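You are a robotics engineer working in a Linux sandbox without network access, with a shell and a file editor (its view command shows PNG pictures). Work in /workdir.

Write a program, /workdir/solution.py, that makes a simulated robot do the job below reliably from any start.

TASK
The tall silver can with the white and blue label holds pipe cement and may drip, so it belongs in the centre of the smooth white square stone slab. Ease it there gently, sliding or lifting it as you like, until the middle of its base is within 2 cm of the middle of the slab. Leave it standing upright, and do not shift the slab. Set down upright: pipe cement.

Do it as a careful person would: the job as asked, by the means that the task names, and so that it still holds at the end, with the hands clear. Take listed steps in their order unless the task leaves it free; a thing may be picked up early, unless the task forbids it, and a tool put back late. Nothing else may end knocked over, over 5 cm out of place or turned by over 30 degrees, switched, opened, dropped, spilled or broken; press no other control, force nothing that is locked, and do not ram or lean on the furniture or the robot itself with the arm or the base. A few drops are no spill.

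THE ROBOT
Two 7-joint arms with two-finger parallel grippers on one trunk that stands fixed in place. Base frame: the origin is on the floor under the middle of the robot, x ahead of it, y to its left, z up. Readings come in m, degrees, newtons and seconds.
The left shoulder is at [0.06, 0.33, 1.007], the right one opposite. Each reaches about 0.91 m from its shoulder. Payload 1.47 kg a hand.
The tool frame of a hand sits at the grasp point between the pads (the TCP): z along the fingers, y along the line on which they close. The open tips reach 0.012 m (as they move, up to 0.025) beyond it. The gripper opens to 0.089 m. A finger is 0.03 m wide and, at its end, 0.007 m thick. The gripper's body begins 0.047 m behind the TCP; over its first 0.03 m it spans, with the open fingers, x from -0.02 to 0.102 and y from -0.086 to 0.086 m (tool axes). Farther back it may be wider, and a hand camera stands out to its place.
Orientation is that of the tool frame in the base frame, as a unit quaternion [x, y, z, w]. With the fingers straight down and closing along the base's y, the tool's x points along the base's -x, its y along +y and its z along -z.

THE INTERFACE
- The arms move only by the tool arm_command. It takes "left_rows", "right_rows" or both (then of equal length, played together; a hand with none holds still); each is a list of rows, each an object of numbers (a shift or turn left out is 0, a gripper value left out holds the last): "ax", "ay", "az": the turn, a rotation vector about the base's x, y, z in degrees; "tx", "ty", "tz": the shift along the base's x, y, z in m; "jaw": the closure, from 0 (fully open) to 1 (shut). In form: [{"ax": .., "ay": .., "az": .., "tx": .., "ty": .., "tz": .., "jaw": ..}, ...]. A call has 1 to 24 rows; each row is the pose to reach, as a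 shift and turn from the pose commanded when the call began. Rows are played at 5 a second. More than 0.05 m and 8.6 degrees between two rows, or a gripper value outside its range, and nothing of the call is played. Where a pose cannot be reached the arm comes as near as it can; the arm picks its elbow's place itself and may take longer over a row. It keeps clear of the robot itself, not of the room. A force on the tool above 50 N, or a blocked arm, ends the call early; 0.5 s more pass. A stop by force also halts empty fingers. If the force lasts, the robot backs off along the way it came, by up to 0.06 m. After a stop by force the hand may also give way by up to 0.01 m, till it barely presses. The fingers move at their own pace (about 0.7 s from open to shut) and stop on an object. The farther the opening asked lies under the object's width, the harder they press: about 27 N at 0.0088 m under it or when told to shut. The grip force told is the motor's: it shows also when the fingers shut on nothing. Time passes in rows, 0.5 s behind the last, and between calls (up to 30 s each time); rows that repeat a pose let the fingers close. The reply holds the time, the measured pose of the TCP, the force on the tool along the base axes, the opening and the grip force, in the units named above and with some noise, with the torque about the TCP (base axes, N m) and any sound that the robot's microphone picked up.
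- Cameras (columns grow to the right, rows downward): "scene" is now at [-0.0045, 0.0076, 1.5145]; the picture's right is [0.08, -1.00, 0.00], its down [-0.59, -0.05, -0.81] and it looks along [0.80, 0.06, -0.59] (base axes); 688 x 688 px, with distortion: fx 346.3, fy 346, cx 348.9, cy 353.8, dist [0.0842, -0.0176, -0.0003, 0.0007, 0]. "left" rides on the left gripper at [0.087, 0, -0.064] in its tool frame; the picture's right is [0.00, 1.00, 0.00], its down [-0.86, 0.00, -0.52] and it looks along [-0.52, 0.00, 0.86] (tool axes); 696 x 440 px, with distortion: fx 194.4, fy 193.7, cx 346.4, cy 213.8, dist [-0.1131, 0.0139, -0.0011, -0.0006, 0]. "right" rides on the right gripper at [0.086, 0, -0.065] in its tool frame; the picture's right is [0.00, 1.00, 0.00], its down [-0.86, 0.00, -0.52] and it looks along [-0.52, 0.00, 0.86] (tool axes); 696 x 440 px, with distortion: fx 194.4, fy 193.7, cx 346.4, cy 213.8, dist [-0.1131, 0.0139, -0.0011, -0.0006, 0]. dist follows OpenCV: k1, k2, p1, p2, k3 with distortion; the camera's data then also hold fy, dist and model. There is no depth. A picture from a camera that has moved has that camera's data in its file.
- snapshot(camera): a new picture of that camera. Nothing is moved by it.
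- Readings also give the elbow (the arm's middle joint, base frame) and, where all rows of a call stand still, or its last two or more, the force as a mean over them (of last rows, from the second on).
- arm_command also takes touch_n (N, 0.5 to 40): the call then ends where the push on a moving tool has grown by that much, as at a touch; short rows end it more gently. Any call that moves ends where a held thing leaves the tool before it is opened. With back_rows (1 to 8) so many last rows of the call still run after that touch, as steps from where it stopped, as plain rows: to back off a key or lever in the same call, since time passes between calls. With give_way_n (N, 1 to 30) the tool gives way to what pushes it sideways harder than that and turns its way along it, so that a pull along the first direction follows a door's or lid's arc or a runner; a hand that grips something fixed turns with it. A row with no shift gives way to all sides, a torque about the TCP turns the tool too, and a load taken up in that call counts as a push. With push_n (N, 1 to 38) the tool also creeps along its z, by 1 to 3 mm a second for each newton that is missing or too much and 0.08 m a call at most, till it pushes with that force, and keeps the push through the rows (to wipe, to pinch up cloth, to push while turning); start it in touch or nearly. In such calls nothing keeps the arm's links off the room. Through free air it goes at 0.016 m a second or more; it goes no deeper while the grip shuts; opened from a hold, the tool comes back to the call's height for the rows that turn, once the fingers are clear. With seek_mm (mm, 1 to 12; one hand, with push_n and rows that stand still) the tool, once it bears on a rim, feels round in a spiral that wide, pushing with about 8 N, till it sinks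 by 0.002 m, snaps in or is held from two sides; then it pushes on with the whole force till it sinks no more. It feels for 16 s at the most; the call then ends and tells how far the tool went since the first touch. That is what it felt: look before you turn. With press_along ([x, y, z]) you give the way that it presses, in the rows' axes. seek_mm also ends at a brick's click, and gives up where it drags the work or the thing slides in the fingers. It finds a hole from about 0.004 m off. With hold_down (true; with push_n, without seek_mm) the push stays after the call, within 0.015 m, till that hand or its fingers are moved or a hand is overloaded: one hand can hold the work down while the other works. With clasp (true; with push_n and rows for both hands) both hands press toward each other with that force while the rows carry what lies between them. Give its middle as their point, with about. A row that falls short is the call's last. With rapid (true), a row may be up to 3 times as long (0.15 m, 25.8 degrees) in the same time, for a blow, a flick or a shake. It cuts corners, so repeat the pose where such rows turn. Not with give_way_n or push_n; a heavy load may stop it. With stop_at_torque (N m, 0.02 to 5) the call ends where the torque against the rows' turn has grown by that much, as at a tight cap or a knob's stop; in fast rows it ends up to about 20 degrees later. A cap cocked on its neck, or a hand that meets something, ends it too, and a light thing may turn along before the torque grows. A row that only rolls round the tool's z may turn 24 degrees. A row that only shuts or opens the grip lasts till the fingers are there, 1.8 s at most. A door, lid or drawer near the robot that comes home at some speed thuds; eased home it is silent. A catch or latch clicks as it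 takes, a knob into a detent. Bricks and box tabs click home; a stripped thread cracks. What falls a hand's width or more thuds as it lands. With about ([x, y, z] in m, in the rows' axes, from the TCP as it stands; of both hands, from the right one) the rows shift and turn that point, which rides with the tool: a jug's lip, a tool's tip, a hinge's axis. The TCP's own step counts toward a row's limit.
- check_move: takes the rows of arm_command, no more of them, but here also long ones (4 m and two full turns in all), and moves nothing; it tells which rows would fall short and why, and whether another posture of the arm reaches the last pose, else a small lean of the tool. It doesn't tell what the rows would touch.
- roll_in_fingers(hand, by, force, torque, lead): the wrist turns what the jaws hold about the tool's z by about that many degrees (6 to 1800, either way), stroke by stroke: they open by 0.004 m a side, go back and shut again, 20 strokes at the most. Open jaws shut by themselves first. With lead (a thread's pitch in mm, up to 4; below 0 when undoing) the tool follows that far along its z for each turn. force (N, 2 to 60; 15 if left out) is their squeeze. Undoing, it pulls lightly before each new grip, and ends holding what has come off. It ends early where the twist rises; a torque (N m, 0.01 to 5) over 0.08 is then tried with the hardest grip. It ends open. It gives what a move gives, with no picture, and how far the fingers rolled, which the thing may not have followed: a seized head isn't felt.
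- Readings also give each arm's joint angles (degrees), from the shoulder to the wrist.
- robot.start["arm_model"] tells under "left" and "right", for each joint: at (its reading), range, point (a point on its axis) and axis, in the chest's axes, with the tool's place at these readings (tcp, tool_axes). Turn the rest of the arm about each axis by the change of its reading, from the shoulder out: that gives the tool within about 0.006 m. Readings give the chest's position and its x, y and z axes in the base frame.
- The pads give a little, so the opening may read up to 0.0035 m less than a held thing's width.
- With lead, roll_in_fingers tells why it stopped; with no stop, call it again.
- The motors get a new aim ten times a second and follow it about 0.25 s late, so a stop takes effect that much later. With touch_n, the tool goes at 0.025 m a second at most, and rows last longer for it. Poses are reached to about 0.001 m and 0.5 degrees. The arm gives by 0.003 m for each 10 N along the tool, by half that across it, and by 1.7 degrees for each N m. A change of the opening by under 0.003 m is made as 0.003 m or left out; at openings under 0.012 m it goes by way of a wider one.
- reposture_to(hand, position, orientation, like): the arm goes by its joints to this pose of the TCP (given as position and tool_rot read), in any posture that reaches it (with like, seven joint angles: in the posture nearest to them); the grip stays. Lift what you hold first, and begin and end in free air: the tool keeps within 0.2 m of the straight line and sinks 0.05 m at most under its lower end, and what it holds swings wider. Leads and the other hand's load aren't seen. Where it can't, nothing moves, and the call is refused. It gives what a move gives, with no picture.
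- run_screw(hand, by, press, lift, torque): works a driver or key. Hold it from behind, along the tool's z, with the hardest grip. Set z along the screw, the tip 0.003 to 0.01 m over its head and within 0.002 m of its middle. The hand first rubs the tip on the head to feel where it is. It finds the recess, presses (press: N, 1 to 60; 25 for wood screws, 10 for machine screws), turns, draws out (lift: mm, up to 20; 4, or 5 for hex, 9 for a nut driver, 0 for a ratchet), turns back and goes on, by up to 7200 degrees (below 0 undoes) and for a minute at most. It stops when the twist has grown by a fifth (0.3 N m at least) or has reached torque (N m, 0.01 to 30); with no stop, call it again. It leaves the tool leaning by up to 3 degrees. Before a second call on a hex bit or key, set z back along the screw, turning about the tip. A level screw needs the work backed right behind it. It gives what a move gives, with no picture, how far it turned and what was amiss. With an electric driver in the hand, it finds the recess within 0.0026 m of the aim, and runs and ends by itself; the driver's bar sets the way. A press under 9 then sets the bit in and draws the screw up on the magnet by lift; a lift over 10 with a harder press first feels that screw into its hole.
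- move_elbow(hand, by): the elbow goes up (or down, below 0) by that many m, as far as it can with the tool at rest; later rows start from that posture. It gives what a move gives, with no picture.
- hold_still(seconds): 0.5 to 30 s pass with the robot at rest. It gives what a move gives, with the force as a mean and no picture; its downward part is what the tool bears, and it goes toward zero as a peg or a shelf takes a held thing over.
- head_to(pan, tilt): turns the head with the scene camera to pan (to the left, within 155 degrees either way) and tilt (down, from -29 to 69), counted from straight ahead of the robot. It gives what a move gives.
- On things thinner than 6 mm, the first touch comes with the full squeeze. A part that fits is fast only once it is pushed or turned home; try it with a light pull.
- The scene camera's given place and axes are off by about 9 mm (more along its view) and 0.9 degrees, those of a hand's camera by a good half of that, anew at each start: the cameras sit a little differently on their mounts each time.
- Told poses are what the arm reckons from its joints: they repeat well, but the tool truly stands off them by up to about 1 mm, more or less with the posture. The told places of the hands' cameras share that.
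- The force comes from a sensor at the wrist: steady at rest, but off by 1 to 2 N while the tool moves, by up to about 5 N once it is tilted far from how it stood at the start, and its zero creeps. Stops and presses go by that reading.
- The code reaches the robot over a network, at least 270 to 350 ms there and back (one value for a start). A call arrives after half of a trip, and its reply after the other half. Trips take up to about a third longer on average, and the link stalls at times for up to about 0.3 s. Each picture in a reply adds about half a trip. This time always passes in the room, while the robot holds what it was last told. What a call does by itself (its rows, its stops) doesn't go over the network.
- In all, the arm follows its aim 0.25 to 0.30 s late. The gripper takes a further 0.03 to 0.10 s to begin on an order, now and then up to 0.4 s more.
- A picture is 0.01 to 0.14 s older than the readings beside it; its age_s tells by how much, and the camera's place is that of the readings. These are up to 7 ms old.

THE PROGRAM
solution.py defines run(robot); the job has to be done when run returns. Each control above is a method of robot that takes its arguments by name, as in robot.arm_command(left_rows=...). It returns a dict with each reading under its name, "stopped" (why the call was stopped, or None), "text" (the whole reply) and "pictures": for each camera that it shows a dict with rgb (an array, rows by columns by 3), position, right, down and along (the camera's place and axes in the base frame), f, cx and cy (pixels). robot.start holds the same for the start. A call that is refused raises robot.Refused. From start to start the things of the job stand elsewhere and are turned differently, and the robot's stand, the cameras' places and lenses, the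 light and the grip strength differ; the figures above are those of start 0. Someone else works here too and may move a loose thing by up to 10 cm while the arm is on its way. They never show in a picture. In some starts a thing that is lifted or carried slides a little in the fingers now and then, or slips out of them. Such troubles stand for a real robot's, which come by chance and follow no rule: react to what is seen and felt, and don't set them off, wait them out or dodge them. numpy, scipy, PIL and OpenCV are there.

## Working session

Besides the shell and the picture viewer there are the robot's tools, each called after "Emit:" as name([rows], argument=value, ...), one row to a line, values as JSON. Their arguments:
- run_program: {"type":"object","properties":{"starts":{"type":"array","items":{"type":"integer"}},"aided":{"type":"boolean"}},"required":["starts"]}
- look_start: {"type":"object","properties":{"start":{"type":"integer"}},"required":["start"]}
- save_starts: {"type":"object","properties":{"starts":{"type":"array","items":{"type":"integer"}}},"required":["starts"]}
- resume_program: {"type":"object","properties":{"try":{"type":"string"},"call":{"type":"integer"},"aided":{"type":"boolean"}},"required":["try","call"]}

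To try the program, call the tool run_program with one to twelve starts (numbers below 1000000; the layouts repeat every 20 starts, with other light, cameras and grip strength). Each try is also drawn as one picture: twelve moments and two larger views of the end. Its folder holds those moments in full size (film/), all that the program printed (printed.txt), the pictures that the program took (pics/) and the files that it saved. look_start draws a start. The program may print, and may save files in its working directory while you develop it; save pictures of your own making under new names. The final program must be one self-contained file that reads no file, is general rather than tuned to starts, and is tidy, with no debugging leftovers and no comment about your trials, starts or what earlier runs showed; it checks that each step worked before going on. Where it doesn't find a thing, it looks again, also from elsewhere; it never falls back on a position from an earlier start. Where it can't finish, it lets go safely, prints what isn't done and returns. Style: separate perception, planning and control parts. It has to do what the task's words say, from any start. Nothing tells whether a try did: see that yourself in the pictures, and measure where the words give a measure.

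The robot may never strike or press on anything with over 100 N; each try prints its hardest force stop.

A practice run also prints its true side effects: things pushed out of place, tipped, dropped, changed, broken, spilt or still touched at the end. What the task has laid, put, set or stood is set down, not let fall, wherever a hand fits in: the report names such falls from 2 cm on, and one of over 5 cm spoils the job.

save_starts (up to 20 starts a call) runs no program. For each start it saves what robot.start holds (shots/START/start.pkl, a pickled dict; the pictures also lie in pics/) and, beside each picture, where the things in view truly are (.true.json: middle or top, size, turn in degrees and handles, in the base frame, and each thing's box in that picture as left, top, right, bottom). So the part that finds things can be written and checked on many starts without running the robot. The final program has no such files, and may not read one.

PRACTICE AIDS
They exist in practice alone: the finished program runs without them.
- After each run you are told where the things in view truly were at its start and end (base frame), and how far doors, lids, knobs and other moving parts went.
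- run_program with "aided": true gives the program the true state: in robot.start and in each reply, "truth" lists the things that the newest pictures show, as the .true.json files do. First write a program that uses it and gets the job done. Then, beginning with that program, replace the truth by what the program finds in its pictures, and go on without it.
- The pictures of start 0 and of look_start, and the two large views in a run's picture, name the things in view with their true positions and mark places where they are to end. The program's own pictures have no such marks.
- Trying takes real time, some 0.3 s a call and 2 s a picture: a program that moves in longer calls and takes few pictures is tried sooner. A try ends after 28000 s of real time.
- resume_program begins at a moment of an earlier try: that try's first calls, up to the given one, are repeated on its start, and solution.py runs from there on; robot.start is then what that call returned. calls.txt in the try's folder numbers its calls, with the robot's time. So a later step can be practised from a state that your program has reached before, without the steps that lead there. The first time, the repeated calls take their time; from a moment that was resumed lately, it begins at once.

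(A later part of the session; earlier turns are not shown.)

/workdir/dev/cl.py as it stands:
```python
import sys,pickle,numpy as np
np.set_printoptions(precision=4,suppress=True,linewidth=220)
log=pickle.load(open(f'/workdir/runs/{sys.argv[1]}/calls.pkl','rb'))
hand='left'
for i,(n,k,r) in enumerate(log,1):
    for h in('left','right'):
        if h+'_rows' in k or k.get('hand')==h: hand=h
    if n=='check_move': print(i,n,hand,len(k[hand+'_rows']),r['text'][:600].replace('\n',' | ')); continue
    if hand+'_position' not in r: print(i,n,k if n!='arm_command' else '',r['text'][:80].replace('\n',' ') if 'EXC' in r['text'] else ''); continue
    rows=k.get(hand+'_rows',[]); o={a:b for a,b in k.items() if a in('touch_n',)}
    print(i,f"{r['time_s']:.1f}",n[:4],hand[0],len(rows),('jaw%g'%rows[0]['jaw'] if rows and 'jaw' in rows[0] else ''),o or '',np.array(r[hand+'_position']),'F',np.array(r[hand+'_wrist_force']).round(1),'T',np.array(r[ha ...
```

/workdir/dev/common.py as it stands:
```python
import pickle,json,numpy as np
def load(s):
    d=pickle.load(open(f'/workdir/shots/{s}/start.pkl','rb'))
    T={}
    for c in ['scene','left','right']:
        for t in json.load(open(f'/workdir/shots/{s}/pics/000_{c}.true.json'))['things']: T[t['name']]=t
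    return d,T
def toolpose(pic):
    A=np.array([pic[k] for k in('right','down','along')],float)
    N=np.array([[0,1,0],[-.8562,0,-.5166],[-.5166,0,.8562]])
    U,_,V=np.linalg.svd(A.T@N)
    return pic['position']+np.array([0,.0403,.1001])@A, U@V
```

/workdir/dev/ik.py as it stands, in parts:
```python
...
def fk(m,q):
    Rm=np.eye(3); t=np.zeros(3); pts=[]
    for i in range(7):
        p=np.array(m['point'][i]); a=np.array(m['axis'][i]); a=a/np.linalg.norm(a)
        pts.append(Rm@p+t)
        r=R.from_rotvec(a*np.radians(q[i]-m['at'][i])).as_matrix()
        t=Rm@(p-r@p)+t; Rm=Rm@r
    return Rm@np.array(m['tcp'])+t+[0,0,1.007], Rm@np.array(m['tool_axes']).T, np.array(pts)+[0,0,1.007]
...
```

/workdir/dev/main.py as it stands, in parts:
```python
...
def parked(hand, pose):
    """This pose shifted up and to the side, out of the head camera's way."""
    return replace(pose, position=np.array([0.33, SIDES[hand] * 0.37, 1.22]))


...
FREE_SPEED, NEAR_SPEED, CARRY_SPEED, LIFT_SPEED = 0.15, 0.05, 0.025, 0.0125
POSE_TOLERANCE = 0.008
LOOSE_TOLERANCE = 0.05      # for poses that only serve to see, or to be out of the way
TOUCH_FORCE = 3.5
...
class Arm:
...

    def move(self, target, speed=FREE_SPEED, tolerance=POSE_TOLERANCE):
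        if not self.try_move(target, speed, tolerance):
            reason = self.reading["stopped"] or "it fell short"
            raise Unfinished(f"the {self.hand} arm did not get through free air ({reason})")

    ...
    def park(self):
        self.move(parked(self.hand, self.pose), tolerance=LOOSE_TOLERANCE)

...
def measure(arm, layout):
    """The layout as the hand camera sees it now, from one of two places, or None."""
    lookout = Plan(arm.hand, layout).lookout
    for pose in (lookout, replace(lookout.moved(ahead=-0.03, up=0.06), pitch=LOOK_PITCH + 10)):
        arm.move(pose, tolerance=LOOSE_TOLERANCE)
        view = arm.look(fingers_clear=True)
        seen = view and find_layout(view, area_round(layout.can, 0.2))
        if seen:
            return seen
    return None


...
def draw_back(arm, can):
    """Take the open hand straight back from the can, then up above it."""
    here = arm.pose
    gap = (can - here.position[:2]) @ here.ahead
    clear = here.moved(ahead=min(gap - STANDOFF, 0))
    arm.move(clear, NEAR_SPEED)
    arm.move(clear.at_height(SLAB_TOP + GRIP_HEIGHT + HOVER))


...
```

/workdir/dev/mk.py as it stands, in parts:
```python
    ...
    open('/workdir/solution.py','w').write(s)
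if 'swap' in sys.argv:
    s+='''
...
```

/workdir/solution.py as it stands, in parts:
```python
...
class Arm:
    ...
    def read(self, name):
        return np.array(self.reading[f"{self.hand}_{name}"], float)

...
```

Emit:
run_program(starts=[142,159,145])

```text
start 142: the program crashed; ended at 78 s after 47 calls; force stops 0; side effects: none; picture: runs/015_start142/film.png
truly, at the start (base frame, m): pipe cement can middle [0.562, 0.056, 0.959], turned -136.0 degrees; quartz sample middle [0.574, 0.151, 0.866], turned -136.0 degrees
truly, at the end (base frame, m): 
truly, parts that move: laser level switch turns from -25 (shut) to 25 (open) degrees: -25 at the start, -25 to -25 on the way, -25 at the end
The can is not where it was seen; looking again.
Traceback (most recent call last):
  File "solution.py", line 728, in run
    try: _run(L)
         ~~~~^^^
  File "solution.py", line 707, in run
    miss = centre_can(robot)
  File "solution.py", line 701, in centre_can
    expected = shift_can(arm, seen)
  File "solution.py", line 672, in shift_can
    plan = close_in(arm, layout)
  File "solution.py", line 626, in close_in
    return plan if lid_is_at(arm.look(), layout.can, layout.foot) else None
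                   ~~~~~~~~~^^^^^^^^^^^^^^^^^^^^^^^^^^^^^^^^^^^^^
  File "solution.py", line 738, in lid_is_at
    _n[1]+=1
    ~~^^^
IndexError: list index out of range

start 159: the program crashed; ended at 81 s after 50 calls; force stops 0; side effects: none; picture: runs/015_start159/film.png
truly, at the start (base frame, m): pipe cement can middle [0.733, 0.319, 0.959], turned -9.0 degrees; quartz sample middle [0.65, 0.271, 0.866], turned -9.0 degrees
truly, at the end (base frame, m): 
truly, parts that move: wall cleat second screw slides from 0 (shut) to 16 (open) mm: 0 at the start, 0 to 0 on the way, 0 at the end
The can is not where it was seen; looking again.
Traceback (most recent call last):
  File "solution.py", line 728, in run
    try: _run(L)
         ~~~~^^^
  File "solution.py", line 707, in run
    miss = centre_can(robot)
  File "solution.py", line 701, in centre_can
    expected = shift_can(arm, seen)
  File "solution.py", line 672, in shift_can
    plan = close_in(arm, layout)
  File "solution.py", line 626, in close_in
    return plan if lid_is_at(arm.look(), layout.can, layout.foot) else None
                   ~~~~~~~~~^^^^^^^^^^^^^^^^^^^^^^^^^^^^^^^^^^^^^
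  File "solution.py", line 738, in lid_is_at
    _n[1]+=1
    ~~^^^
IndexError: list index out of range

start 145: the program crashed; ended at 75 s after 47 calls; force stops 0; side effects: none; picture: runs/015_start145/film.png
truly, at the start (base frame, m): pipe cement can middle [0.523, -0.156, 0.959], turned 102.0 degrees; quartz sample middle [0.598, -0.217, 0.866], turned 102.0 degrees
truly, at the end (base frame, m): 
truly, parts that move: laser level switch turns from -25 (shut) to 25 (open) degrees: -25 at the start, -25 to -25 on the way, -25 at the end
The can is not where it was seen; looking again.
Traceback (most recent call last):
  File "solution.py", line 728, in run
    try: _run(L)
         ~~~~^^^
  File "solution.py", line 707, in run
    miss = centre_can(robot)
  File "solution.py", line 701, in centre_can
    expected = shift_can(arm, seen)
  File "solution.py", line 672, in shift_can
    plan = close_in(arm, layout)
  File "solution.py", line 626, in close_in
    return plan if lid_is_at(arm.look(), layout.can, layout.foot) else None
                   ~~~~~~~~~^^^^^^^^^^^^^^^^^^^^^^^^^^^^^^^^^^^^^
  File "solution.py", line 738, in lid_is_at
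    _n[1]+=1
    ~~^^^
IndexError: list index out of range
```

```bash
cd /workdir/dev && python3 - <<'E'
s=open('mk.py').read()
a=s.index("if 'swap'")
s=s[:a]+s[a:].replace('_n','_m')
open('mk.py','w').write(s)
E
python3 mk.py dbg swap drop; tail -22 ../solution.py
```

```text
def run(robot):
    import pickle
    L=_Log(robot)
    try: _run(L)
    finally: pickle.dump(L.log,open('calls.pkl','wb'))

_fc=find_can; _lid=lid_is_at; _n=[0,0]
def find_can(view,area,foot):
    if area[1][0]-area[0][0]<0.1:
        _n[0]+=1
        if _n[0] in (1,3,6): return None
    return _fc(view,area,foot)
def lid_is_at(*a):
    _n[1]+=1
    return _n[1]>1 and _lid(*a)

_fl=find_layout; _m=[0]
def find_layout(view,area):
    if area is not WORK_AREA:
        _m[0]+=1
        if _m[0] in (1,2,4,5): return None
    return _fl(view,area)
```

Emit:
run_program(starts=[142,159,145])

```text
start 142: the program ran to its end; ended at 176 s after 110 calls; force stops 0; side effects: none; picture: runs/016_start142/film.png
truly, at the start (base frame, m): pipe cement can middle [0.562, 0.056, 0.959], turned -136.0 degrees; quartz sample middle [0.574, 0.151, 0.866], turned -136.0 degrees
truly, at the end (base frame, m): pipe cement can middle [0.576, 0.149, 0.959], turned -135.0 degrees; quartz sample middle [0.574, 0.151, 0.866], turned -136.0 degrees
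truly, parts that move: laser level switch turns from -25 (shut) to 25 (open) degrees: -25 at the start, -25 to -25 on the way, -25 at the end
The can is not where it was seen; looking again.
The can is not where it was seen; looking again.
The can is not where it was seen; looking again.
The can is not where it was seen; looking again.
Done: the can stands upright 3 mm from the slab's middle.

start 159: the program ran to its end; ended at 228 s after 138 calls; force stops 0; side effects: none; picture: runs/016_start159/film.png
truly, at the start (base frame, m): pipe cement can middle [0.733, 0.319, 0.959], turned -9.0 degrees; quartz sample middle [0.65, 0.271, 0.866], turned -9.0 degrees
truly, at the end (base frame, m): pipe cement can middle [0.65, 0.272, 0.959], turned -7.0 degrees; quartz sample middle [0.65, 0.271, 0.866], turned -9.0 degrees
truly, parts that move: wall cleat second screw slides from 0 (shut) to 16 (open) mm: 0 at the start, 0 to 0 on the way, 0 at the end; wall cleat third screw slides from 0 (shut) to 16 (open) mm: 0 at the start, 0 to 0 on the way, 0 at the end
The can is not where it was seen; looking again.
The can is not where it was seen; looking again.
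The can is not where it was seen; looking again.
The can is not where it was seen; looking again.
The can does not hang free in the fingers; looking again.
Done: the can stands upright 2 mm from the slab's middle.

start 145: the program ran to its end; ended at 172 s after 110 calls; force stops 0; side effects: none; picture: runs/016_start145/film.png
truly, at the start (base frame, m): pipe cement can middle [0.523, -0.156, 0.959], turned 102.0 degrees; quartz sample middle [0.598, -0.217, 0.866], turned 102.0 degrees
truly, at the end (base frame, m): pipe cement can middle [0.598, -0.221, 0.959], turned 103.0 degrees; quartz sample middle [0.598, -0.217, 0.866], turned 102.0 degrees; laser level switch middle [0.82, -0.204, 0.975], turned to -25.0 degrees (shut -25.0, open 25.0); laser level middle [0.82, -0.187, 0.91], turned 0.0 degrees
truly, parts that move: laser level switch turns from -25 (shut) to 25 (open) degrees: -25 at the start, -25 to -25 on the way, -25 at the end
The can is not where it was seen; looking again.
The can is not where it was seen; looking again.
The can is not where it was seen; looking again.
The can is not where it was seen; looking again.
Done: the can stands upright 2 mm from the slab's middle.
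```

```bash
cd /workdir/dev && python3 cl.py 016_start159 J | grep -v -e snapshot -e hold | cut -c1-230 | sed 's/T \[[^]]*\]//' | sed -n 1,48p; python3 cl.py 016_start142 | grep repo | cut -c1-80
```

```text
1 2.2 arm_ l 6   [0.3294 0.3697 1.2207] F [-0.8  0.6  0.1]  o 0.0888 g 0.0  J[-36 -33  15 102   8 109 160] 
2 5.5 arm_ r 12   [ 0.3297 -0.3704  1.2202] F [ 0.2 -0.2 -0.4]  o 0.0888 g 0.0  J[  37  -36  -24  102  -15  112 -168] 
4 11.0 repo l 0   [0.4459 0.3214 1.2116] F [ 0.1  0.9 -0.1]  o 0.0888 g 0.0  J[ -7 -51   6 140  10  41  -8] 
5 check_move left 6 every row is in reach
6 13.0 arm_ l 4   [0.4458 0.3222 1.1119] F [ 0.1  0.8 -0.4]  o 0.0888 g 0.0  J[ -5 -53   6 158  12  26  -9] 
9 16.4 arm_ l 3   [0.4162 0.3228 1.1718] F [ 0.1  0.7 -0.3]  o 0.0888 g 0.1  J[ -7 -53   5 141   9  52  -7] 
12 20.0 arm_ l 4   [0.3304 0.3702 1.2197] F [ 0.   0.6 -0.3]  o 0.0888 g 0.1  J[ -8 -65  -4 136   5  69 -12] 
13 21.1 arm_ r 1   [ 0.3305 -0.3696  1.2203] F [ 0.2  0.  -0.1]  o 0.0888 g 0.2  J[  39  -36  -25  101  -15  112 -167] 
15 26.5 repo r 0   [0.5161 0.115  1.2119] F [ 0.3 -0.9 -0.3]  o 0.0888 g 0.1  J[ 40  -1   4 101   0  30   0] 
16 check_move right 6 right hand would fall short: row 4 (row 4: the arm is stretched; short by 0.013 m and 0.0 degrees; another posture of the arm reaches the last pose)
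17 31.5 arm_ r 18   [ 0.3292 -0.3709  1.2205] F [ 0.2 -0.5 -0.7]  o 0.0888 g 0.1  J[ 31 -73 -31 133  -3  73 -36] 
18 33.1 repo l 0   [0.4467 0.3219 1.2118] F [ 0.   1.  -0.2]  o 0.0888 g 0.1  J[ -6 -51   5 140   9  41  -7] 
19 check_move left 6 every row is in reach
20 35.1 arm_ l 4   [0.4464 0.3217 1.1122] F [ 0.2  0.7 -0.3]  o 0.0888 g 0.1  J[ -4 -53   6 158  11  26  -8] 
23 check_move left 6 every row is in reach
24 40.1 arm_ l 7   [0.6304 0.3197 1.1129] F [ 0.   1.5 -0.7]  o 0.0888 g 0.1  J[ 15  -6 -13 143   2 -33  -3] 
27 43.0 arm_ l 1   [0.6299 0.3196 1.1122] F [-0.2  1.6 -0.3]  o 0.0888 g 0.1  J[ 15  -6 -13 143   2 -33  -3] 
28 44.0 arm_ l 1   [0.6299 0.3196 1.1122] F [-0.1  1.7 -0.3]  o 0.0888 g 0.1  J[ 15  -6 -13 143   2 -33  -3] 
29 46.3 arm_ l 6   [0.4501 0.3233 1.1119] F [-0.1  0.8 -0.2]  o 0.0888 g 0.1  J[ -7 -52   8 157  16  26 -12] 
32 49.7 arm_ l 3   [0.4213 0.3232 1.172 ] F [-0.1  0.7 -0.2]  o 0.0888 g 0.2  J[-11 -52   7 140  11  52  -9] 
35 53.2 arm_ l 4   [0.3295 0.3705 1.219 ] F [-0.4  0.8  0. ]  o 0.0888 g 0.1  J[-11 -65  -2 136   7  70 -14] 
36 54.3 arm_ r 1   [ 0.3313 -0.3697  1.2192] F [ 0.3 -0.8 -0.6]  o 0.0888 g 0.0  J[ 31 -73 -31 133  -3  72 -36] 
38 58.8 repo r 0   [0.5163 0.1146 1.2117] F [ 0.2 -0.8 -0.9]  o 0.0888 g 0.1  J[ 42  -1   3 102   0  29   0] 
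39 check_move right 6 right hand would fall short: row 4 (row 4: the arm is stretched; short by 0.012 m and 0.0 degrees; another posture of the arm reaches the last pose)
40 63.7 arm_ r 18   [ 0.3295 -0.3708  1.221 ] F [ 0.3 -0.7 -0.5]  o 0.0888 g 0.0  J[ 30 -73 -31 133  -3  73 -36] 
41 65.5 repo l 0   [0.447  0.3222 1.2117] F [-0.1  1.1 -0.3]  o 0.0888 g 0.1  J[ -8 -51   6 140  10  41  -8] 
42 check_move left 6 every row is in reach
43 67.5 arm_ l 4   [0.4459 0.3218 1.1125] F [-0.1  0.9 -0.2]  o 0.0888 g 0.1  J[ -5 -53   6 158  13  26  -9] 
46 check_move left 6 every row is in reach
47 73.3 arm_ l 7   [0.6309 0.3201 1.1128] F [ 0.   1.3 -0.8]  o 0.0888 g 0.1  J[ 18  -6 -16 143   2 -33  -3] 
50 80.0 arm_ l 20  {'touch_n': 3.5} [0.6329 0.3193 1.017 ] F [ 0.1  1.5 -0.6]  o 0.0888 g 0.2  J[ 17  10 -17 146  -2 -50   4] 
53 83.7 arm_ l 1   [0.6311 0.3184 1.0157] F [ 0.5  1.5 -0.3]  o 0.0888 g 0.1  J[ 17  10 -17 146  -1 -51   4] 
54 85.4 arm_ l 4   [0.63   0.3197 1.1132] F [-0.2  1.4 -0.6]  o 0.0888 g 0.0  J[ 18  -6 -15 143   4 -32  -4] 
55 88.3 arm_ l 6   [0.4525 0.3225 1.1118] F [ 0.1  1.2 -0.3]  o 0.0888 g 0.2  J[ -9 -52  10 156  19  26 -14] 
58 check_move left 6 every row is in reach
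59 93.0 arm_ l 6   [0.6305 0.3193 1.1126] F [ 0.5  1.5 -0.7]  o 0.0888 g 0.0  J[ 25  -6 -21 143   6 -32  -6] 
62 100.3 arm_ l 19  {'touch_n': 3.5} [0.6329 0.3204 1.0165] F [-0.1  1.7 -0.7]  o 0.0888 g 0.0  J[ 22  11 -23 146  -3 -51   6] 
65 104.8 arm_ l 9  {'touch_n': 3.5} [0.6728 0.3189 1.0172] F [ 0.2  1.5 -0.4]  o 0.0888 g 0.0  J[ 20  16 -22 137  -5 -48   8] 
68 108.5 arm_ l 5   [0.631  0.3193 1.0174] F [ 0.4  1.6 -0.5]  o 0.0888 g 0.1  J[ 22  10 -22 146  -3 -51   5] 
69 111.0 arm_ l 4   [0.631  0.3201 1.1112] F [ 0.2  1.1 -0.5]  o 0.0888 g 0.0  J[ 23  -6 -20 143   4 -33  -5] 
70 113.9 arm_ l 6   [0.4515 0.3224 1.1126] F [ 0.1  1.  -0.2]  o 0.0888 g 0.0  J[-12 -53  13 156  25  27 -18] 
73 check_move left 6 every row is in reach
74 119.5 arm_ l 6   [0.6292 0.3212 1.1117] F [ 0.1  1.5 -0.5]  o 0.0888 g 0.0  J[ 33  -6 -30 143   6 -33  -7] 
77 126.3 arm_ l 20  {'touch_n': 3.5} [0.6343 0.3205 1.0169] F [ 0.3  1.5 -0.4]  o 0.0888 g 0.0  J[ 30  12 -31 145  -5 -50   8] 
80 131.4 arm_ l 8  {'touch_n': 3.5} [0.6737 0.3181 1.0168] F [ 0.4  1.4 -0.4]  o 0.0888 g 0.0  J[ 28  18 -30 137  -5 -48  11] 
83 136.3 arm_ l 11  {'touch_n': 3.5} [0.7281 0.318  1.0175] F [ 0.5  1.7 -0.3]  o 0.0888 g 0.0  J[ 23  25 -28 125  -9 -43  17] 
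86 141.0 arm_ l 10   [0.6303 0.3205 1.0177] F [ 0.2  1.5 -0.4]  o 0.0888 g 0.1  J[ 28  10 -30 146  -4 -50   7] 
87 142.7 arm_ l 4   [0.6305 0.3191 1.1123] F [ 0.4  1.5 -0.5]  o 0.0888 g 0.0  J[ 30  -6 -27 143   6 -33  -7] 
4 10.3 repo r 0   [ 0.4412 -0.0532  1.2124] F [-2.7  1.2  1.2] T [-0.2  -0.14 -0
15 27.7 repo l 0   [0.3603 0.1537 1.2117] F [0.3 0.1 0.3] T [ 0.01  0.06 -0.04] 
35 54.4 repo r 0   [ 0.4417 -0.0537  1.2124] F [-2.6  0.8  1.2] T [-0.16 -0.14 -
```

View /workdir/runs/016_start142/film.png

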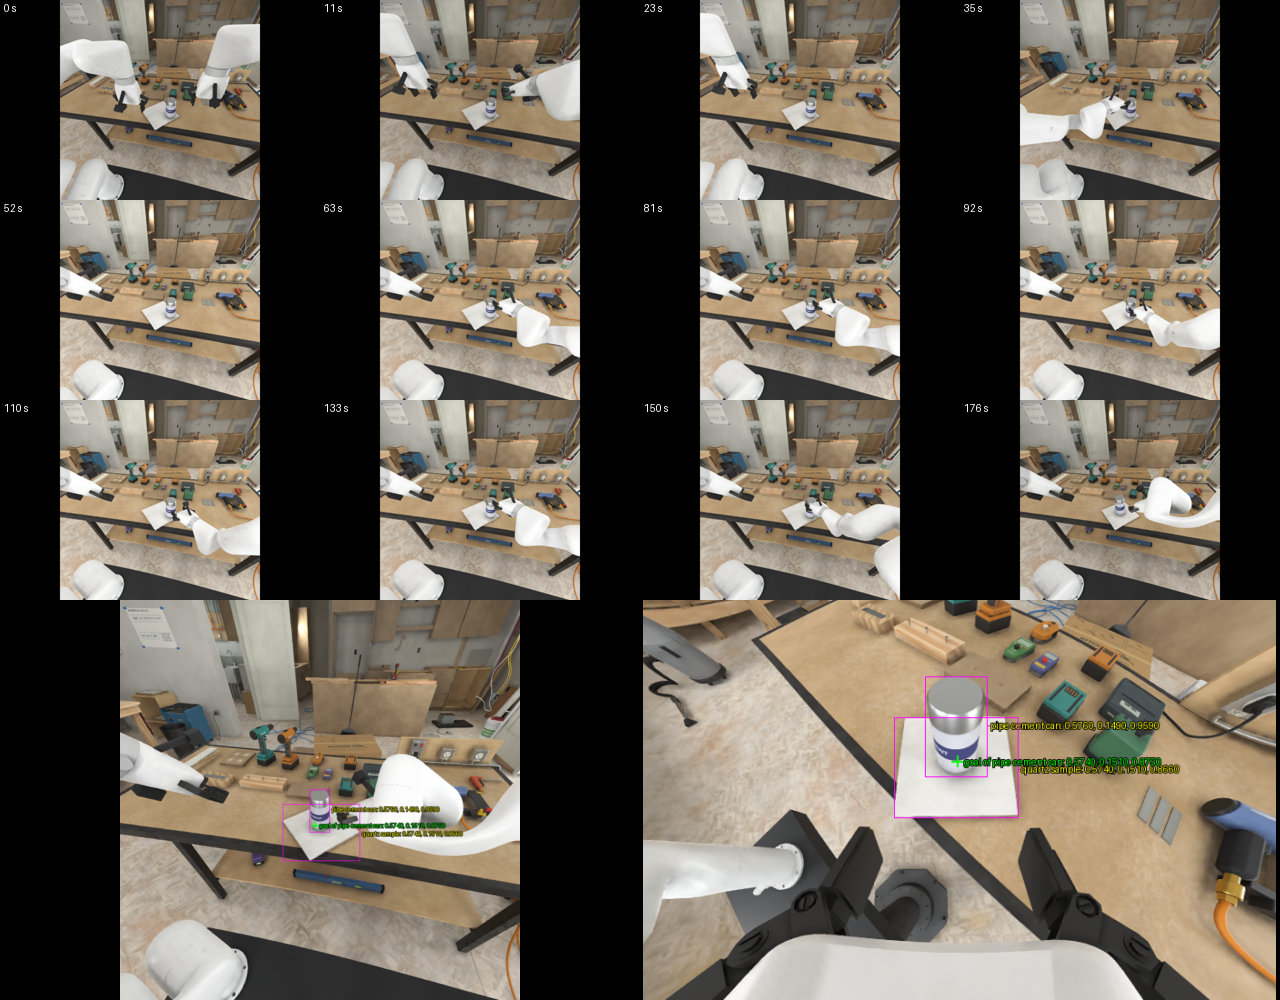

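```bash
cd /workdir/dev && cat > post.py <<'E'
from ik import *
import glob,sys
np.set_printoptions(precision=2,suppress=True,linewidth=220)
d,_=load(0)
for f in sorted(sum([glob.glob(f'../runs/{g}/calls.pkl') for g in sys.argv[1:]],[])):
    log=pickle.load(open(f,'rb')); out=[]
    for h in('left','right'):
        Q=np.array([r[h+'_joint angles'] for n,k,r in log if h+'_elbow' in r])
        if np.ptp(Q[:,6])<90: continue
        P=np.array([fk(d['arm_model'][h],q)[2] for q in Q])
        out.append(f"{h[0]} elbow zmin {P[:,3,2].min():.2f} wrist zmin {P[:,5,2].min():.2f} last J {Q[-1].round().astype(int)} maxJ4 {Q[:,3].max():.0f} maxJ5 {np.abs(Q[:,4]).max():.0f}")
    print(f[8:-10],' | '.join(out))
E
python3 post.py '016*' '009*' '008*'; python3 cl.py 016_start142 J | grep hold | sed 's/F .*J/J/' | tail -22
```

```text
008_start40 r elbow zmin 1.18 wrist zmin 1.00 last J [-124   25  153  138  -32   16   24] maxJ4 146 maxJ5 40
008_start44 l elbow zmin 1.22 wrist zmin 1.01 last J [  85  -29  -28  125  132  -41 -133] maxJ4 154 maxJ5 164
008_start52 l elbow zmin 1.22 wrist zmin 1.01 last J [ 19 -54 -13 157 -24  27  17] maxJ4 162 maxJ5 27
008_start53 r elbow zmin 1.19 wrist zmin 1.00 last J [  58  -10  -19  109  168  -32 -169] maxJ4 146 maxJ5 168
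009_start41 l elbow zmin 1.21 wrist zmin 1.01 last J [  4 -45  34 146  53  29 -38] maxJ4 169 maxJ5 162
009_start59 l elbow zmin 1.23 wrist zmin 1.01 last J [-11 -51  16 155  30  26 -22] maxJ4 160 maxJ5 30
016_start142 l elbow zmin 1.17 wrist zmin 1.10 last J [ 17 -64 -20 131  -2  75 -27] maxJ4 163 maxJ5 28 | r elbow zmin 1.19 wrist zmin 1.01 last J [ 126  -24  -57  113  123  -42 -130] maxJ4 154 maxJ5 123
016_start145 l elbow zmin 1.20 wrist zmin 1.01 last J [ 87 -15 -41 128 -29  14  21] maxJ4 146 maxJ5 42 | r elbow zmin 1.17 wrist zmin 1.10 last J [ 16 -66 -17 133  -5  72 -18] maxJ4 175 maxJ5 24
016_start159 l elbow zmin 1.18 wrist zmin 1.01 last J [  66  -39  -28  132  122  -49 -123] maxJ4 161 maxJ5 122 | r elbow zmin 1.13 wrist zmin 1.31 last J [ 31 -73 -31 133  -3  73 -36] maxJ4 133 maxJ5 15
18 31.3 hold l 0   [0.3603 0.1528 1.1123] J[ 24 -64   6 162  11  32  -8] 
22 36.3 hold l 0   [0.4727 0.1054 1.1123] J[ 39 -27  -7 162   9 -31 -10] 
27 43.1 hold l 0   [0.3559 0.1693 1.1115] J[ 22 -68   6 163  12  34  -9] 
30 46.9 hold l 0   [0.3275 0.1841 1.1722] J[ 20 -64   4 145   9  60  -8] 
38 57.9 hold r 0   [ 0.4414 -0.0538  1.1117] J[ 18 -33  18 145  28  18 -21] 
42 62.8 hold r 0   [ 0.4813 -0.0063  1.1122] J[ 74 -15 -29 150  16 -34 -19] 
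45 69.6 hold r 0   [ 0.4814 -0.0052  1.0167] J[ 74   5 -38 154  -3 -53   4] 
50 76.2 hold r 0   [ 0.4418 -0.0369  1.1115] J[  9 -33  28 142  39  20 -28] 
54 81.1 hold r 0   [ 0.4811 -0.0066  1.1119] J[ 87 -17 -39 149  25 -35 -28] 
57 87.8 hold r 0   [ 0.4814 -0.0047  1.0164] J[ 90   7 -55 154  -5 -53   8] 
60 92.3 hold r 0   [0.5123 0.019  1.0182] J[ 88  15 -55 146  -9 -51  17] 
65 100.1 hold r 0   [ 0.4413 -0.0365  1.1116] J[ 14 -32  24 143  35  19 -26] 
69 104.7 hold r 0   [ 0.4815 -0.0067  1.1123] J[ 83 -16 -36 150  22 -35 -25] 
72 111.7 hold r 0   [ 0.482  -0.0042  1.0171] J[ 85   6 -49 154  -3 -53   6] 
75 116.1 hold r 0   [0.5123 0.0192 1.0167] J[ 80  14 -47 146  -8 -51  14] 
78 121.2 hold r 0   [0.5562 0.0525 1.017 ] J[ 76  24 -46 134 -12 -48  23] 
83 129.8 hold r 0   [ 0.4418 -0.0366  1.1117] J[  3 -35  33 142  47  22 -34] 
87 134.8 hold r 0   [ 0.4818 -0.0063  1.112 ] J[ 87 -17 -39 149  25 -35 -29] 
90 141.6 hold r 0   [ 0.4812 -0.0053  1.0169] J[ 91   7 -56 154  -5 -53   8] 
93 146.2 hold r 0   [0.5127 0.0188 1.0169] J[ 88  16 -56 145 -10 -52  18] 
96 151.4 hold r 0   [0.5555 0.0514 1.0168] J[ 80  25 -51 134 -13 -48  26] 
109 175.3 hold r 0   [0.4269 0.0121 1.1126] J[ 126  -24  -57  113  123  -42 -130] 
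```

```bash
cd /workdir/dev && python3 - <<'E'
s=open('main.py').read()
def rep(a,b):
    global s
    assert s.count(a)==1,a
    s=s.replace(a,b)
rep('LOOSE_TOLERANCE = 0.05      # for poses that only serve to see, or to be out of the way','LOOSE_TOLERANCE = 0.04      # for poses that are well clear of the can')
rep('self.move(parked(self.hand, self.pose), tolerance=LOOSE_TOLERANCE)','self.move(parked(self.hand, self.pose))')
rep('arm.move(pose, tolerance=LOOSE_TOLERANCE)','arm.move(pose)')
rep('def move(self, target, speed=FREE_SPEED, tolerance=POSE_TOLERANCE):','def move(self, target, speed=FREE_SPEED, tolerance=LOOSE_TOLERANCE):')
rep('arm.move(clear, NEAR_SPEED)','arm.move(clear, NEAR_SPEED, POSE_TOLERANCE)')
open('main.py','w').write(s)
E
cat >> mk.py <<'E'
if 'many' in sys.argv:
    s+='''
_lid=lid_is_at; _k=[0]
def lid_is_at(*a):
    _k[0]+=1
    return _k[0]>5 and _lid(*a)
'''
    open('/workdir/solution.py','w').write(s)
E
python3 mk.py dbg many; cd ..; python3 -c "import solution"
```

```text
(no output)
```

Emit:
run_program(starts=[161,163,164,170,173,174])

```text
start 161: the program ran to its end; ended at 203 s after 124 calls; force stops 0; side effects: none; picture: runs/017_start161/film.png
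truly, at the start (base frame, m): pipe cement can middle [0.492, -0.019, 0.959], turned 90.0 degrees; quartz sample middle [0.553, -0.093, 0.866], turned 90.0 degrees
truly, at the end (base frame, m): pipe cement can middle [0.555, -0.096, 0.959], turned 91.0 degrees; quartz sample middle [0.553, -0.093, 0.866], turned 90.0 degrees
truly, parts that move: laser level switch turns from -25 (shut) to 25 (open) degrees: -25 at the start, -25 to -25 on the way, -25 at the end
The can is not where it was seen; looking again.
The can is not where it was seen; looking again.
The can is not where it was seen; looking again.
The can is not where it was seen; looking again.
The can is not where it was seen; looking again.
Done: the can stands upright 2 mm from the slab's middle.

start 163: the program ran to its end; ended at 239 s after 144 calls; force stops 0; side effects: none; picture: runs/017_start163/film.png
truly, at the start (base frame, m): pipe cement can middle [0.551, 0.161, 0.959], turned 153.0 degrees; quartz sample middle [0.645, 0.18, 0.866], turned 153.0 degrees
truly, at the end (base frame, m): pipe cement can middle [0.636, 0.177, 0.959], turned 151.0 degrees; quartz sample middle [0.645, 0.18, 0.866], turned 153.0 degrees
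truly, parts that move: laser level switch turns from -25 (shut) to 25 (open) degrees: -25 at the start, -25 to -25 on the way, -25 at the end
The can is not where it was seen; looking again.
The can is not where it was seen; looking again.
The can is not where it was seen; looking again.
The can is not where it was seen; looking again.
The can is not where it was seen; looking again.
The can does not hang free in the fingers; looking again.
Done: the can stands upright 10 mm from the slab's middle.

start 164: the program ran to its end; ended at 204 s after 124 calls; force stops 0; side effects: none; picture: runs/017_start164/film.png
truly, at the start (base frame, m): pipe cement can middle [0.638, 0.064, 0.959], turned 16.0 degrees; quartz sample middle [0.583, -0.015, 0.866], turned 16.0 degrees
truly, at the end (base frame, m): pipe cement can middle [0.582, -0.015, 0.959], turned 16.0 degrees; quartz sample middle [0.583, -0.015, 0.866], turned 16.0 degrees
truly, parts that move: laser level switch turns from -25 (shut) to 25 (open) degrees: -25 at the start, -25 to -25 on the way, -25 at the end
The can is not where it was seen; looking again.
The can is not where it was seen; looking again.
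The can is not where it was seen; looking again.
The can is not where it was seen; looking again.
The can is not where it was seen; looking again.
Done: the can stands upright 1 mm from the slab's middle.

start 170: the program ran to its end; ended at 197 s after 124 calls; force stops 0; side effects: none; picture: runs/017_start170/film.png
truly, at the start (base frame, m): pipe cement can middle [0.537, 0.081, 0.959], turned 98.0 degrees; quartz sample middle [0.607, 0.015, 0.866], turned 98.0 degrees
truly, at the end (base frame, m): pipe cement can middle [0.606, 0.012, 0.959], turned 101.0 degrees; quartz sample middle [0.607, 0.015, 0.866], turned 98.0 degrees; laser level switch middle [0.851, -0.067, 0.975], turned to -25.0 degrees (shut -25.0, open 25.0)
truly, parts that move: laser level switch turns from -25 (shut) to 25 (open) degrees: -25 at the start, -25 to -25 on the way, -25 at the end
The can is not where it was seen; looking again.
The can is not where it was seen; looking again.
The can is not where it was seen; looking again.
The can is not where it was seen; looking again.
The can is not where it was seen; looking again.
Done: the can stands upright 3 mm from the slab's middle.

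start 173: the program ran to its end; ended at 205 s after 124 calls; force stops 0; side effects: none; picture: runs/017_start173/film.png
truly, at the start (base frame, m): pipe cement can middle [0.693, -0.022, 0.959], turned -89.0 degrees; quartz sample middle [0.631, 0.052, 0.866], turned -89.0 degrees
truly, at the end (base frame, m): pipe cement can middle [0.63, 0.053, 0.959], turned -89.0 degrees; quartz sample middle [0.631, 0.052, 0.866], turned -89.0 degrees
truly, parts that move: laser level switch turns from -25 (shut) to 25 (open) degrees: -25 at the start, -25 to -25 on the way, -25 at the end
The can is not where it was seen; looking again.
The can is not where it was seen; looking again.
The can is not where it was seen; looking again.
The can is not where it was seen; looking again.
The can is not where it was seen; looking again.
Done: the can stands upright 1 mm from the slab's middle.

start 174: the program ran to its end; ended at 244 s after 146 calls; force stops 0; side effects: none; picture: runs/017_start174/film.png
truly, at the start (base frame, m): pipe cement can middle [0.506, 0.098, 0.959], turned 166.0 degrees; quartz sample middle [0.593, 0.139, 0.866], turned 166.0 degrees
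truly, at the end (base frame, m): pipe cement can middle [0.593, 0.138, 0.959], turned 163.0 degrees; quartz sample middle [0.593, 0.139, 0.866], turned 166.0 degrees
truly, parts that move: laser level switch turns from -25 (shut) to 25 (open) degrees: -25 at the start, -25 to -25 on the way, -25 at the end
The can is not where it was seen; looking again.
The can is not where it was seen; looking again.
The can is not where it was seen; looking again.
The can is not where it was seen; looking again.
The can is not where it was seen; looking again.
The can does not hang free in the fingers; looking again.
Done: the can stands upright 1 mm from the slab's middle.
```

```bash
cd /workdir/dev && python3 mk.py && diff main.py ../solution.py && echo SAME; wc -l ../solution.py; cat ../solution.py | sed -n 1,330p
```

```text
SAME
711 ../solution.py
"""Stand the pipe cement can upright in the middle of the white stone slab.

The head camera finds the can and the slab. One hand then measures both with its own
camera, takes the can from the side, carries it just clear of the slab and sets it
down by touch. It looks again afterwards and repeats until the can is in the middle.
Lengths are in metres, forces in newtons and hand angles in degrees.
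"""
from copy import copy
from dataclasses import dataclass, replace

import cv2
import numpy as np
from scipy.ndimage import map_coordinates
from scipy.optimize import least_squares
from scipy.spatial.transform import Rotation

# The things of the job.
CAN_RADIUS = 0.040
CAN_HEIGHT = 0.175
BAND_LOW, BAND_HIGH = 0.070, 0.105      # the label's blue band, above the can's foot
SLAB_HALF = 0.125
BENCH_TOP = 0.860
SLAB_TOP = BENCH_TOP + 0.012
WORK_AREA = (0.35, -0.60), (1.00, 0.60)

# The open gripper in its tool frame; the other finger is the mirror image in y.
PAD_Y, TIP_Z, FINGER_HALF_WIDTH, FINGER_THICKNESS = 0.0445, 0.012, 0.015, 0.007
GRIPPER_SKYLINE = ((0.037, 0.000, -0.047), (0.037, 0.023, -0.047), (-0.017, 0.042, -0.030),
                   (-0.017, 0.043, 0.013), (0.017, 0.043, 0.013), (0.017, 0.055, 0.013),
                   (0.022, 0.062, -0.018), (0.022, 0.080, -0.042), (0.022, 0.090, -0.080))


class Unfinished(Exception):
    """A step failed in a way that the job cannot go on from."""


# --------------------------------------------------------------------------------------
# Perception
#
# Each thing is found by a coarse search over its poses and then by fitting its outline
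# to the picture's edges. An outline is an array of short 3D segments that run
# anticlockwise round the thing as the camera sees it.
# --------------------------------------------------------------------------------------

@dataclass
class Slab:
    middle: np.ndarray
    yaw: float

    def bears(self, xy):
        local = Rotation.from_euler("z", -self.yaw).apply([*(xy - self.middle), 0])
        return np.abs(local).max() < SLAB_HALF


@dataclass
class Layout:
    """Where the can's axis, its foot and the slab were last seen."""
    can: np.ndarray
    foot: float
    slab: Slab

    @property
    def miss(self):
        return np.linalg.norm(self.can - self.slab.middle)


class View:
    """A picture, its camera, and a mask of the pixels that nothing known covers."""

    def __init__(self, picture):
        self.rgb = cv2.GaussianBlur(np.asarray(picture["rgb"], np.float32), (0, 0), 0.6)
        self.position = np.array(picture["position"], float)
        self.axes = np.array([picture[key] for key in ("right", "down", "along")], float)
        self.focal = np.array([picture["f"], picture.get("fy", picture["f"])])
        self.centre = np.array([picture["cx"], picture["cy"]])
        self.distortion = np.array(picture.get("dist", np.zeros(5)), float)
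        self.clear = np.ones(self.rgb.shape[:2], np.float32)

    def project(self, points):
        local = (points - self.position) @ self.axes.T
        x, y = np.moveaxis(local[..., :2] / np.maximum(local[..., 2:], 1e-3), -1, 0)
        k1, k2, p1, p2, k3 = self.distortion
        r2 = np.minimum(x * x + y * y, 4.5)     # the lens model folds back farther out
        gain = 1 + r2 * (k1 + r2 * (k2 + r2 * k3))
        u = x * gain + 2 * p1 * x * y + p2 * (r2 + 2 * x * x)
        v = y * gain + 2 * p2 * x * y + p1 * (r2 + 2 * y * y)
        return np.stack([u, v], -1) * self.focal + self.centre

    def edges(self, outline):
        """The pixel and the outward normal of each segment."""
        ends = self.project(outline)
        along = ends[..., 1, :] - ends[..., 0, :]
        along /= np.linalg.norm(along, axis=-1, keepdims=True) + 1e-9
        return ends.mean(-2), np.stack([-along[..., 1], along[..., 0]], -1)

    def pixels_per_metre(self, point):
        return self.focal[0] / np.linalg.norm(point - self.position)

    def corrected(self, mount_error):
        """This view with its camera where it truly sits."""
        true = copy(self)
        true.position = self.position + mount_error[:3] @ self.axes
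        true.axes = roll_matrix(mount_error[3]).T @ self.axes
        return true

    def without(self, polygon):
        """This view with a polygon of pixels masked out."""
        masked = copy(self)
        masked.clear = self.clear.copy()
        corners = [polygon.round().astype(np.int32)]
        cv2.fillPoly(masked.clear, corners, 0)
        cv2.polylines(masked.clear, corners, True, 0, 3)
        return masked


def roll_matrix(angle):
    return Rotation.from_euler("z", angle).as_matrix()


def sample(image, pixels):
    return map_coordinates(image, [pixels[..., 1], pixels[..., 0]], order=1, cval=0.0)


def grid(*ticks):
    return np.stack(np.meshgrid(*ticks, indexing="ij"), -1).reshape(-1, len(ticks))


def area_ticks(area, step):
    return [np.arange(low, high, step) for low, high in zip(*area)]


def area_round(xy, reach):
    return xy - reach, xy + reach


def segments(*polylines):
    return np.concatenate([np.stack([line[:-1], line[1:]], 1) for line in polylines])


def fit_outline(view, image, polarity, outline, guess, reach, stiffness=0.0):
    """Fit outline(parameters) to edges up to `reach` pixels away.

    Polarity is 1 for a thing brighter than its ground and -1 for a darker one; stiffness
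    (pixels per unit) ties parameters to their guess. Returns the parameters, the segments
    that lie on an edge and the segments that are in view.
    """
    parameters = np.array(guess, float)
    for span in (max(reach, 2.5), max(reach / 2, 2.0), 2.0):
        pixels, normals = view.edges(outline(parameters))
        offsets = np.arange(-span, span + 0.1, 0.2)
        lines = pixels[:, None] + offsets[:, None] * normals[:, None]
        inside = sample(image, lines - normals[:, None])
        outside = sample(image, lines + normals[:, None])
        steps = polarity * (inside - outside)
        best = np.arange(len(lines)), steps.argmax(1)
        in_view = sample(view.clear, lines).min(1) > 0.99
        found = (in_view & (steps[best] > 0.04 * (inside + outside)[best])
                 & (np.abs(offsets[best[1]]) < span - 0.1))
        if found.sum() < 8:
            return parameters, np.zeros_like(found), in_view

        def misfit(trial):
            at, outward = view.edges(outline(trial))
            return ((at - lines[best]) * outward).sum(1)

        parameters = least_squares(
            lambda trial: np.r_[misfit(trial)[found], stiffness * (trial - guess)],
            parameters, loss="cauchy", f_scale=0.6, x_scale="jac").x
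    return parameters, found & (np.abs(misfit(parameters)) < 1.2), in_view


def finger_outline():
    """The ends of both open fingers, in the tool frame."""
    w, y, z, back = FINGER_HALF_WIDTH, PAD_Y, TIP_Z, PAD_Y + FINGER_THICKNESS
    one = segments(np.linspace([-w, y, z - 0.028], [-w, y, z - 0.004], 11),
                   np.linspace([0.004 - w, y, z], [w - 0.004, y, z], 11),
                   np.linspace([w, y + 0.0025, z], [w, back - 0.001, z], 4),
                   np.linspace([w, back, z - 0.002], [w, back, z - 0.010], 5))
    return np.concatenate([one[:, ::-1], one * [1, -1, 1]])


def find_mount_error(view, tcp, rotation):
    """How the hand camera sits off its told pose, from the fingers that it sees, or None.

    The error is a shift along the camera's axes and a roll about its line of sight.
    """
    fingers = rotation.apply(finger_outline().reshape(-1, 3)) + tcp - view.position
    fingers = fingers.reshape(-1, 2, 3) @ view.axes.T

    def outline(error):
        return (fingers - error[:3]) @ roll_matrix(error[3]) @ view.axes + view.position

    grey = view.rgb.mean(2)
    across, along = np.linspace(-0.014, 0.014, 15), np.linspace(-0.021, 0.021, 15)
    shifts = grid(across, across, along)
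    pixels, normals = view.edges(outline(np.zeros(4)) - (shifts @ view.axes)[:, None, None])
    level = np.log(grey + 5)
    contrast = sample(level, pixels + 2.5 * normals) - sample(level, pixels - 2.5 * normals)
    shift = shifts[np.clip(contrast, -0.2, 0.6).mean(1).argmax()]
    error, on_edge, _ = fit_outline(view, grey, -1, outline, np.r_[shift, 0], 6)
    return error if on_edge.reshape(2, -1).mean(1).min() >= 0.6 else None


def gripper_silhouette(view, tcp, rotation):
    corners = np.array(GRIPPER_SKYLINE)
    half = np.linspace(corners[:-1], corners[1:], 6, axis=1).reshape(-1, 3)
    skyline = view.project(rotation.apply(np.r_[half[::-1] * [1, -1, 1], half]) + tcp)
    return np.r_[skyline, skyline[[-1, 0]] + [0, len(view.rgb)]]


def can_silhouette(view, xy, foot):
    angle, z = grid(np.linspace(0, 2 * np.pi, 24), [foot, foot + CAN_HEIGHT]).T
    rims = np.c_[xy[0] + CAN_RADIUS * np.cos(angle), xy[1] + CAN_RADIUS * np.sin(angle), z]
    return cv2.convexHull(view.project(rims).astype(np.float32))[:, 0]


def can_surface(view, xy, across, z, radius=CAN_RADIUS):
    """Points on the side that faces the camera; `across` is -1 and 1 at its outline."""
    to_camera = view.position[:2] - xy
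    distance = np.maximum(np.linalg.norm(to_camera, axis=-1, keepdims=True), radius)
    angle = (np.arctan2(to_camera[..., 1:], to_camera[..., :1])
             + across * np.arccos(radius / distance))
    return np.stack(np.broadcast_arrays(xy[..., :1] + radius * np.cos(angle),
                                        xy[..., 1:] + radius * np.sin(angle), z), -1)


def band_scores(view, places, foot):
    """How well a can at each place explains an indigo band on a white label (0 to 1)."""
    red, green, blue = np.moveaxis(np.log(view.rgb + 10), -1, 0)
    indigo = blue - green - np.abs(green - red)     # about 0 for grey, less for other hues

    def look(across, height, radius=CAN_RADIUS):
        pixels = view.project(can_surface(view, places, across, foot + height, radius))
        return sample(indigo, pixels), sample(red, pixels)

    columns, sides = np.linspace(-0.6, 0.6, 5), np.array([-1.0, 1.0])
    votes = []
    for edge, outward in ((BAND_LOW, -1), (BAND_HIGH, 1)):
        within = edge - 0.007 * outward
        band_hue, band_light = look(columns, within)
        label_hue, label_light = look(columns, edge + 0.012 * outward)
        votes.append(np.minimum.reduce([(band_hue - label_hue) / 0.2,
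                                        (label_light - band_light) / 0.6,
                                        (label_hue + 0.25) / 0.1]))
        inner_hue, _ = look(0.7 * sides, within)
        outer_hue, _ = look(sides, within, 1.2 * CAN_RADIUS)
        votes.append(np.minimum(inner_hue, inner_hue - outer_hue) / 0.2)
    return np.clip(np.concatenate(votes, 1), 0, 1).mean(1)


def find_can(view, area, foot):
    """The axis of the upright can within the area, or None."""
    places = grid(*area_ticks(area, 0.004))
    scores = band_scores(view, places, foot)
    if scores.max() < 0.5:
        return None
    guess = places[scores > scores.max() - 0.03]
    guess = guess[np.linalg.norm(guess - places[scores.argmax()], axis=1) < 0.02].mean(0)
    arc = np.linspace(-0.85, 0.85, 21)
    rise = foot + np.linspace(BAND_LOW + 0.003, BAND_HIGH - 0.003, 9)

    def outline(xy):
        return segments(can_surface(view, xy, arc, foot + BAND_LOW),
                        can_surface(view, xy, 1.0, rise),
                        can_surface(view, xy, -arc, foot + BAND_HIGH),
                        can_surface(view, xy, -1.0, rise[::-1]))

    reach = 0.006 * view.pixels_per_metre([*guess, foot + BAND_LOW])
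    xy, on_edge, _ = fit_outline(view, view.rgb[..., 0], -1, outline, guess, reach)
    return xy if on_edge.mean() > 0.5 else None


def lid_is_at(view, xy, foot):
    """Whether a ring just inside the lid's expected rim is grey and crosses no edge."""
    angle = np.linspace(0, 2 * np.pi, 37)
    ring = np.c_[np.cos(angle), np.sin(angle), 0 * angle] * 0.027 + [*xy, foot + CAN_HEIGHT]
    colours = np.log([sample(view.rgb[..., k], view.project(ring)) + 10 for k in range(3)])
    steps = np.abs(np.diff(colours)).max(0)
    return np.ptp(np.median(colours, axis=1)) < 0.35 and (steps > 0.15).sum() < 2


def slab_sides(view, pose, along, outset=0.0):
    """Points along the four sides of the slab's silhouette, for poses (x, y, yaw)."""
    angle = pose[..., 2:] + np.arange(4) * np.pi / 2
    normal = np.stack([np.cos(angle), np.sin(angle)], -1)
    tangent = np.stack([-np.sin(angle), np.cos(angle)], -1)
    middle = pose[..., None, :2] + (SLAB_HALF + outset) * normal
    faces_camera = ((view.position[:2] - middle) * normal).sum(-1) > 0
    xy = middle[..., None, :] + SLAB_HALF * along[:, None] * tangent[..., None, :]
    z = np.where(faces_camera, BENCH_TOP, SLAB_TOP)[..., None]
    return np.stack(np.broadcast_arrays(xy[..., 0], xy[..., 1], z), -1)


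def whiteness(view, can):
    """How near each pixel comes to the white of the can's label (0 to 1)."""
    across = np.linspace(-0.6, 0.6, 9)
    label = view.project(can_surface(view, can, across, SLAB_TOP + BAND_LOW - 0.025))
    red, blue = (np.log((image + 10) / (np.median(sample(image, label)) + 10))
                 for image in (view.rgb[..., 0], view.rgb[..., 2]))
    return np.clip(np.minimum((0.38 - red + blue) / 0.12, (blue + 0.7) / 0.2), 0, 1)


def slab_guesses(view, white, area, count):
    """The most likely distinct poses of a white square on the bench."""
    poses = grid(*area_ticks(area, 0.012), np.radians(np.arange(0, 90, 6)))
    along = np.linspace(-0.85, 0.85, 9)
    inner = view.project(slab_sides(view, poses, along, -0.014))
    outer = view.project(slab_sides(view, poses, along, 0.012))
    inside, outside = sample(white, inner), sample(white, outer)
    votes = inside * (1 - outside) * sample(view.clear, outer) - (1 - inside)
    scores = (votes * sample(view.clear, inner)).sum((1, 2))
    for _ in range(count):
        best = poses[scores.argmax()]
        yield best
        scores[np.linalg.norm(poses[:, :2] - best[:2], axis=1) < 0.02] = -np.inf


def has_white_face(view, white, pose):
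    ticks = np.linspace(-0.85, 0.85, 11) * SLAB_HALF
    face = Rotation.from_euler("z", pose[2]).apply(grid(ticks, ticks, [SLAB_TOP]))
    pixels = view.project(face + [*pose[:2], 0])
    pixels = pixels[sample(view.clear, pixels) > 0.99]
    return len(pixels) >= 20 and sample(white, pixels).mean() > 0.8


def find_slab(view, can):
    """The slab under or near the can, if two adjoining sides of it show, or None."""
    white = whiteness(view, can)
    view = view.without(can_silhouette(view, can, SLAB_TOP))
    along = np.linspace(-0.94, 0.94, 25)
```

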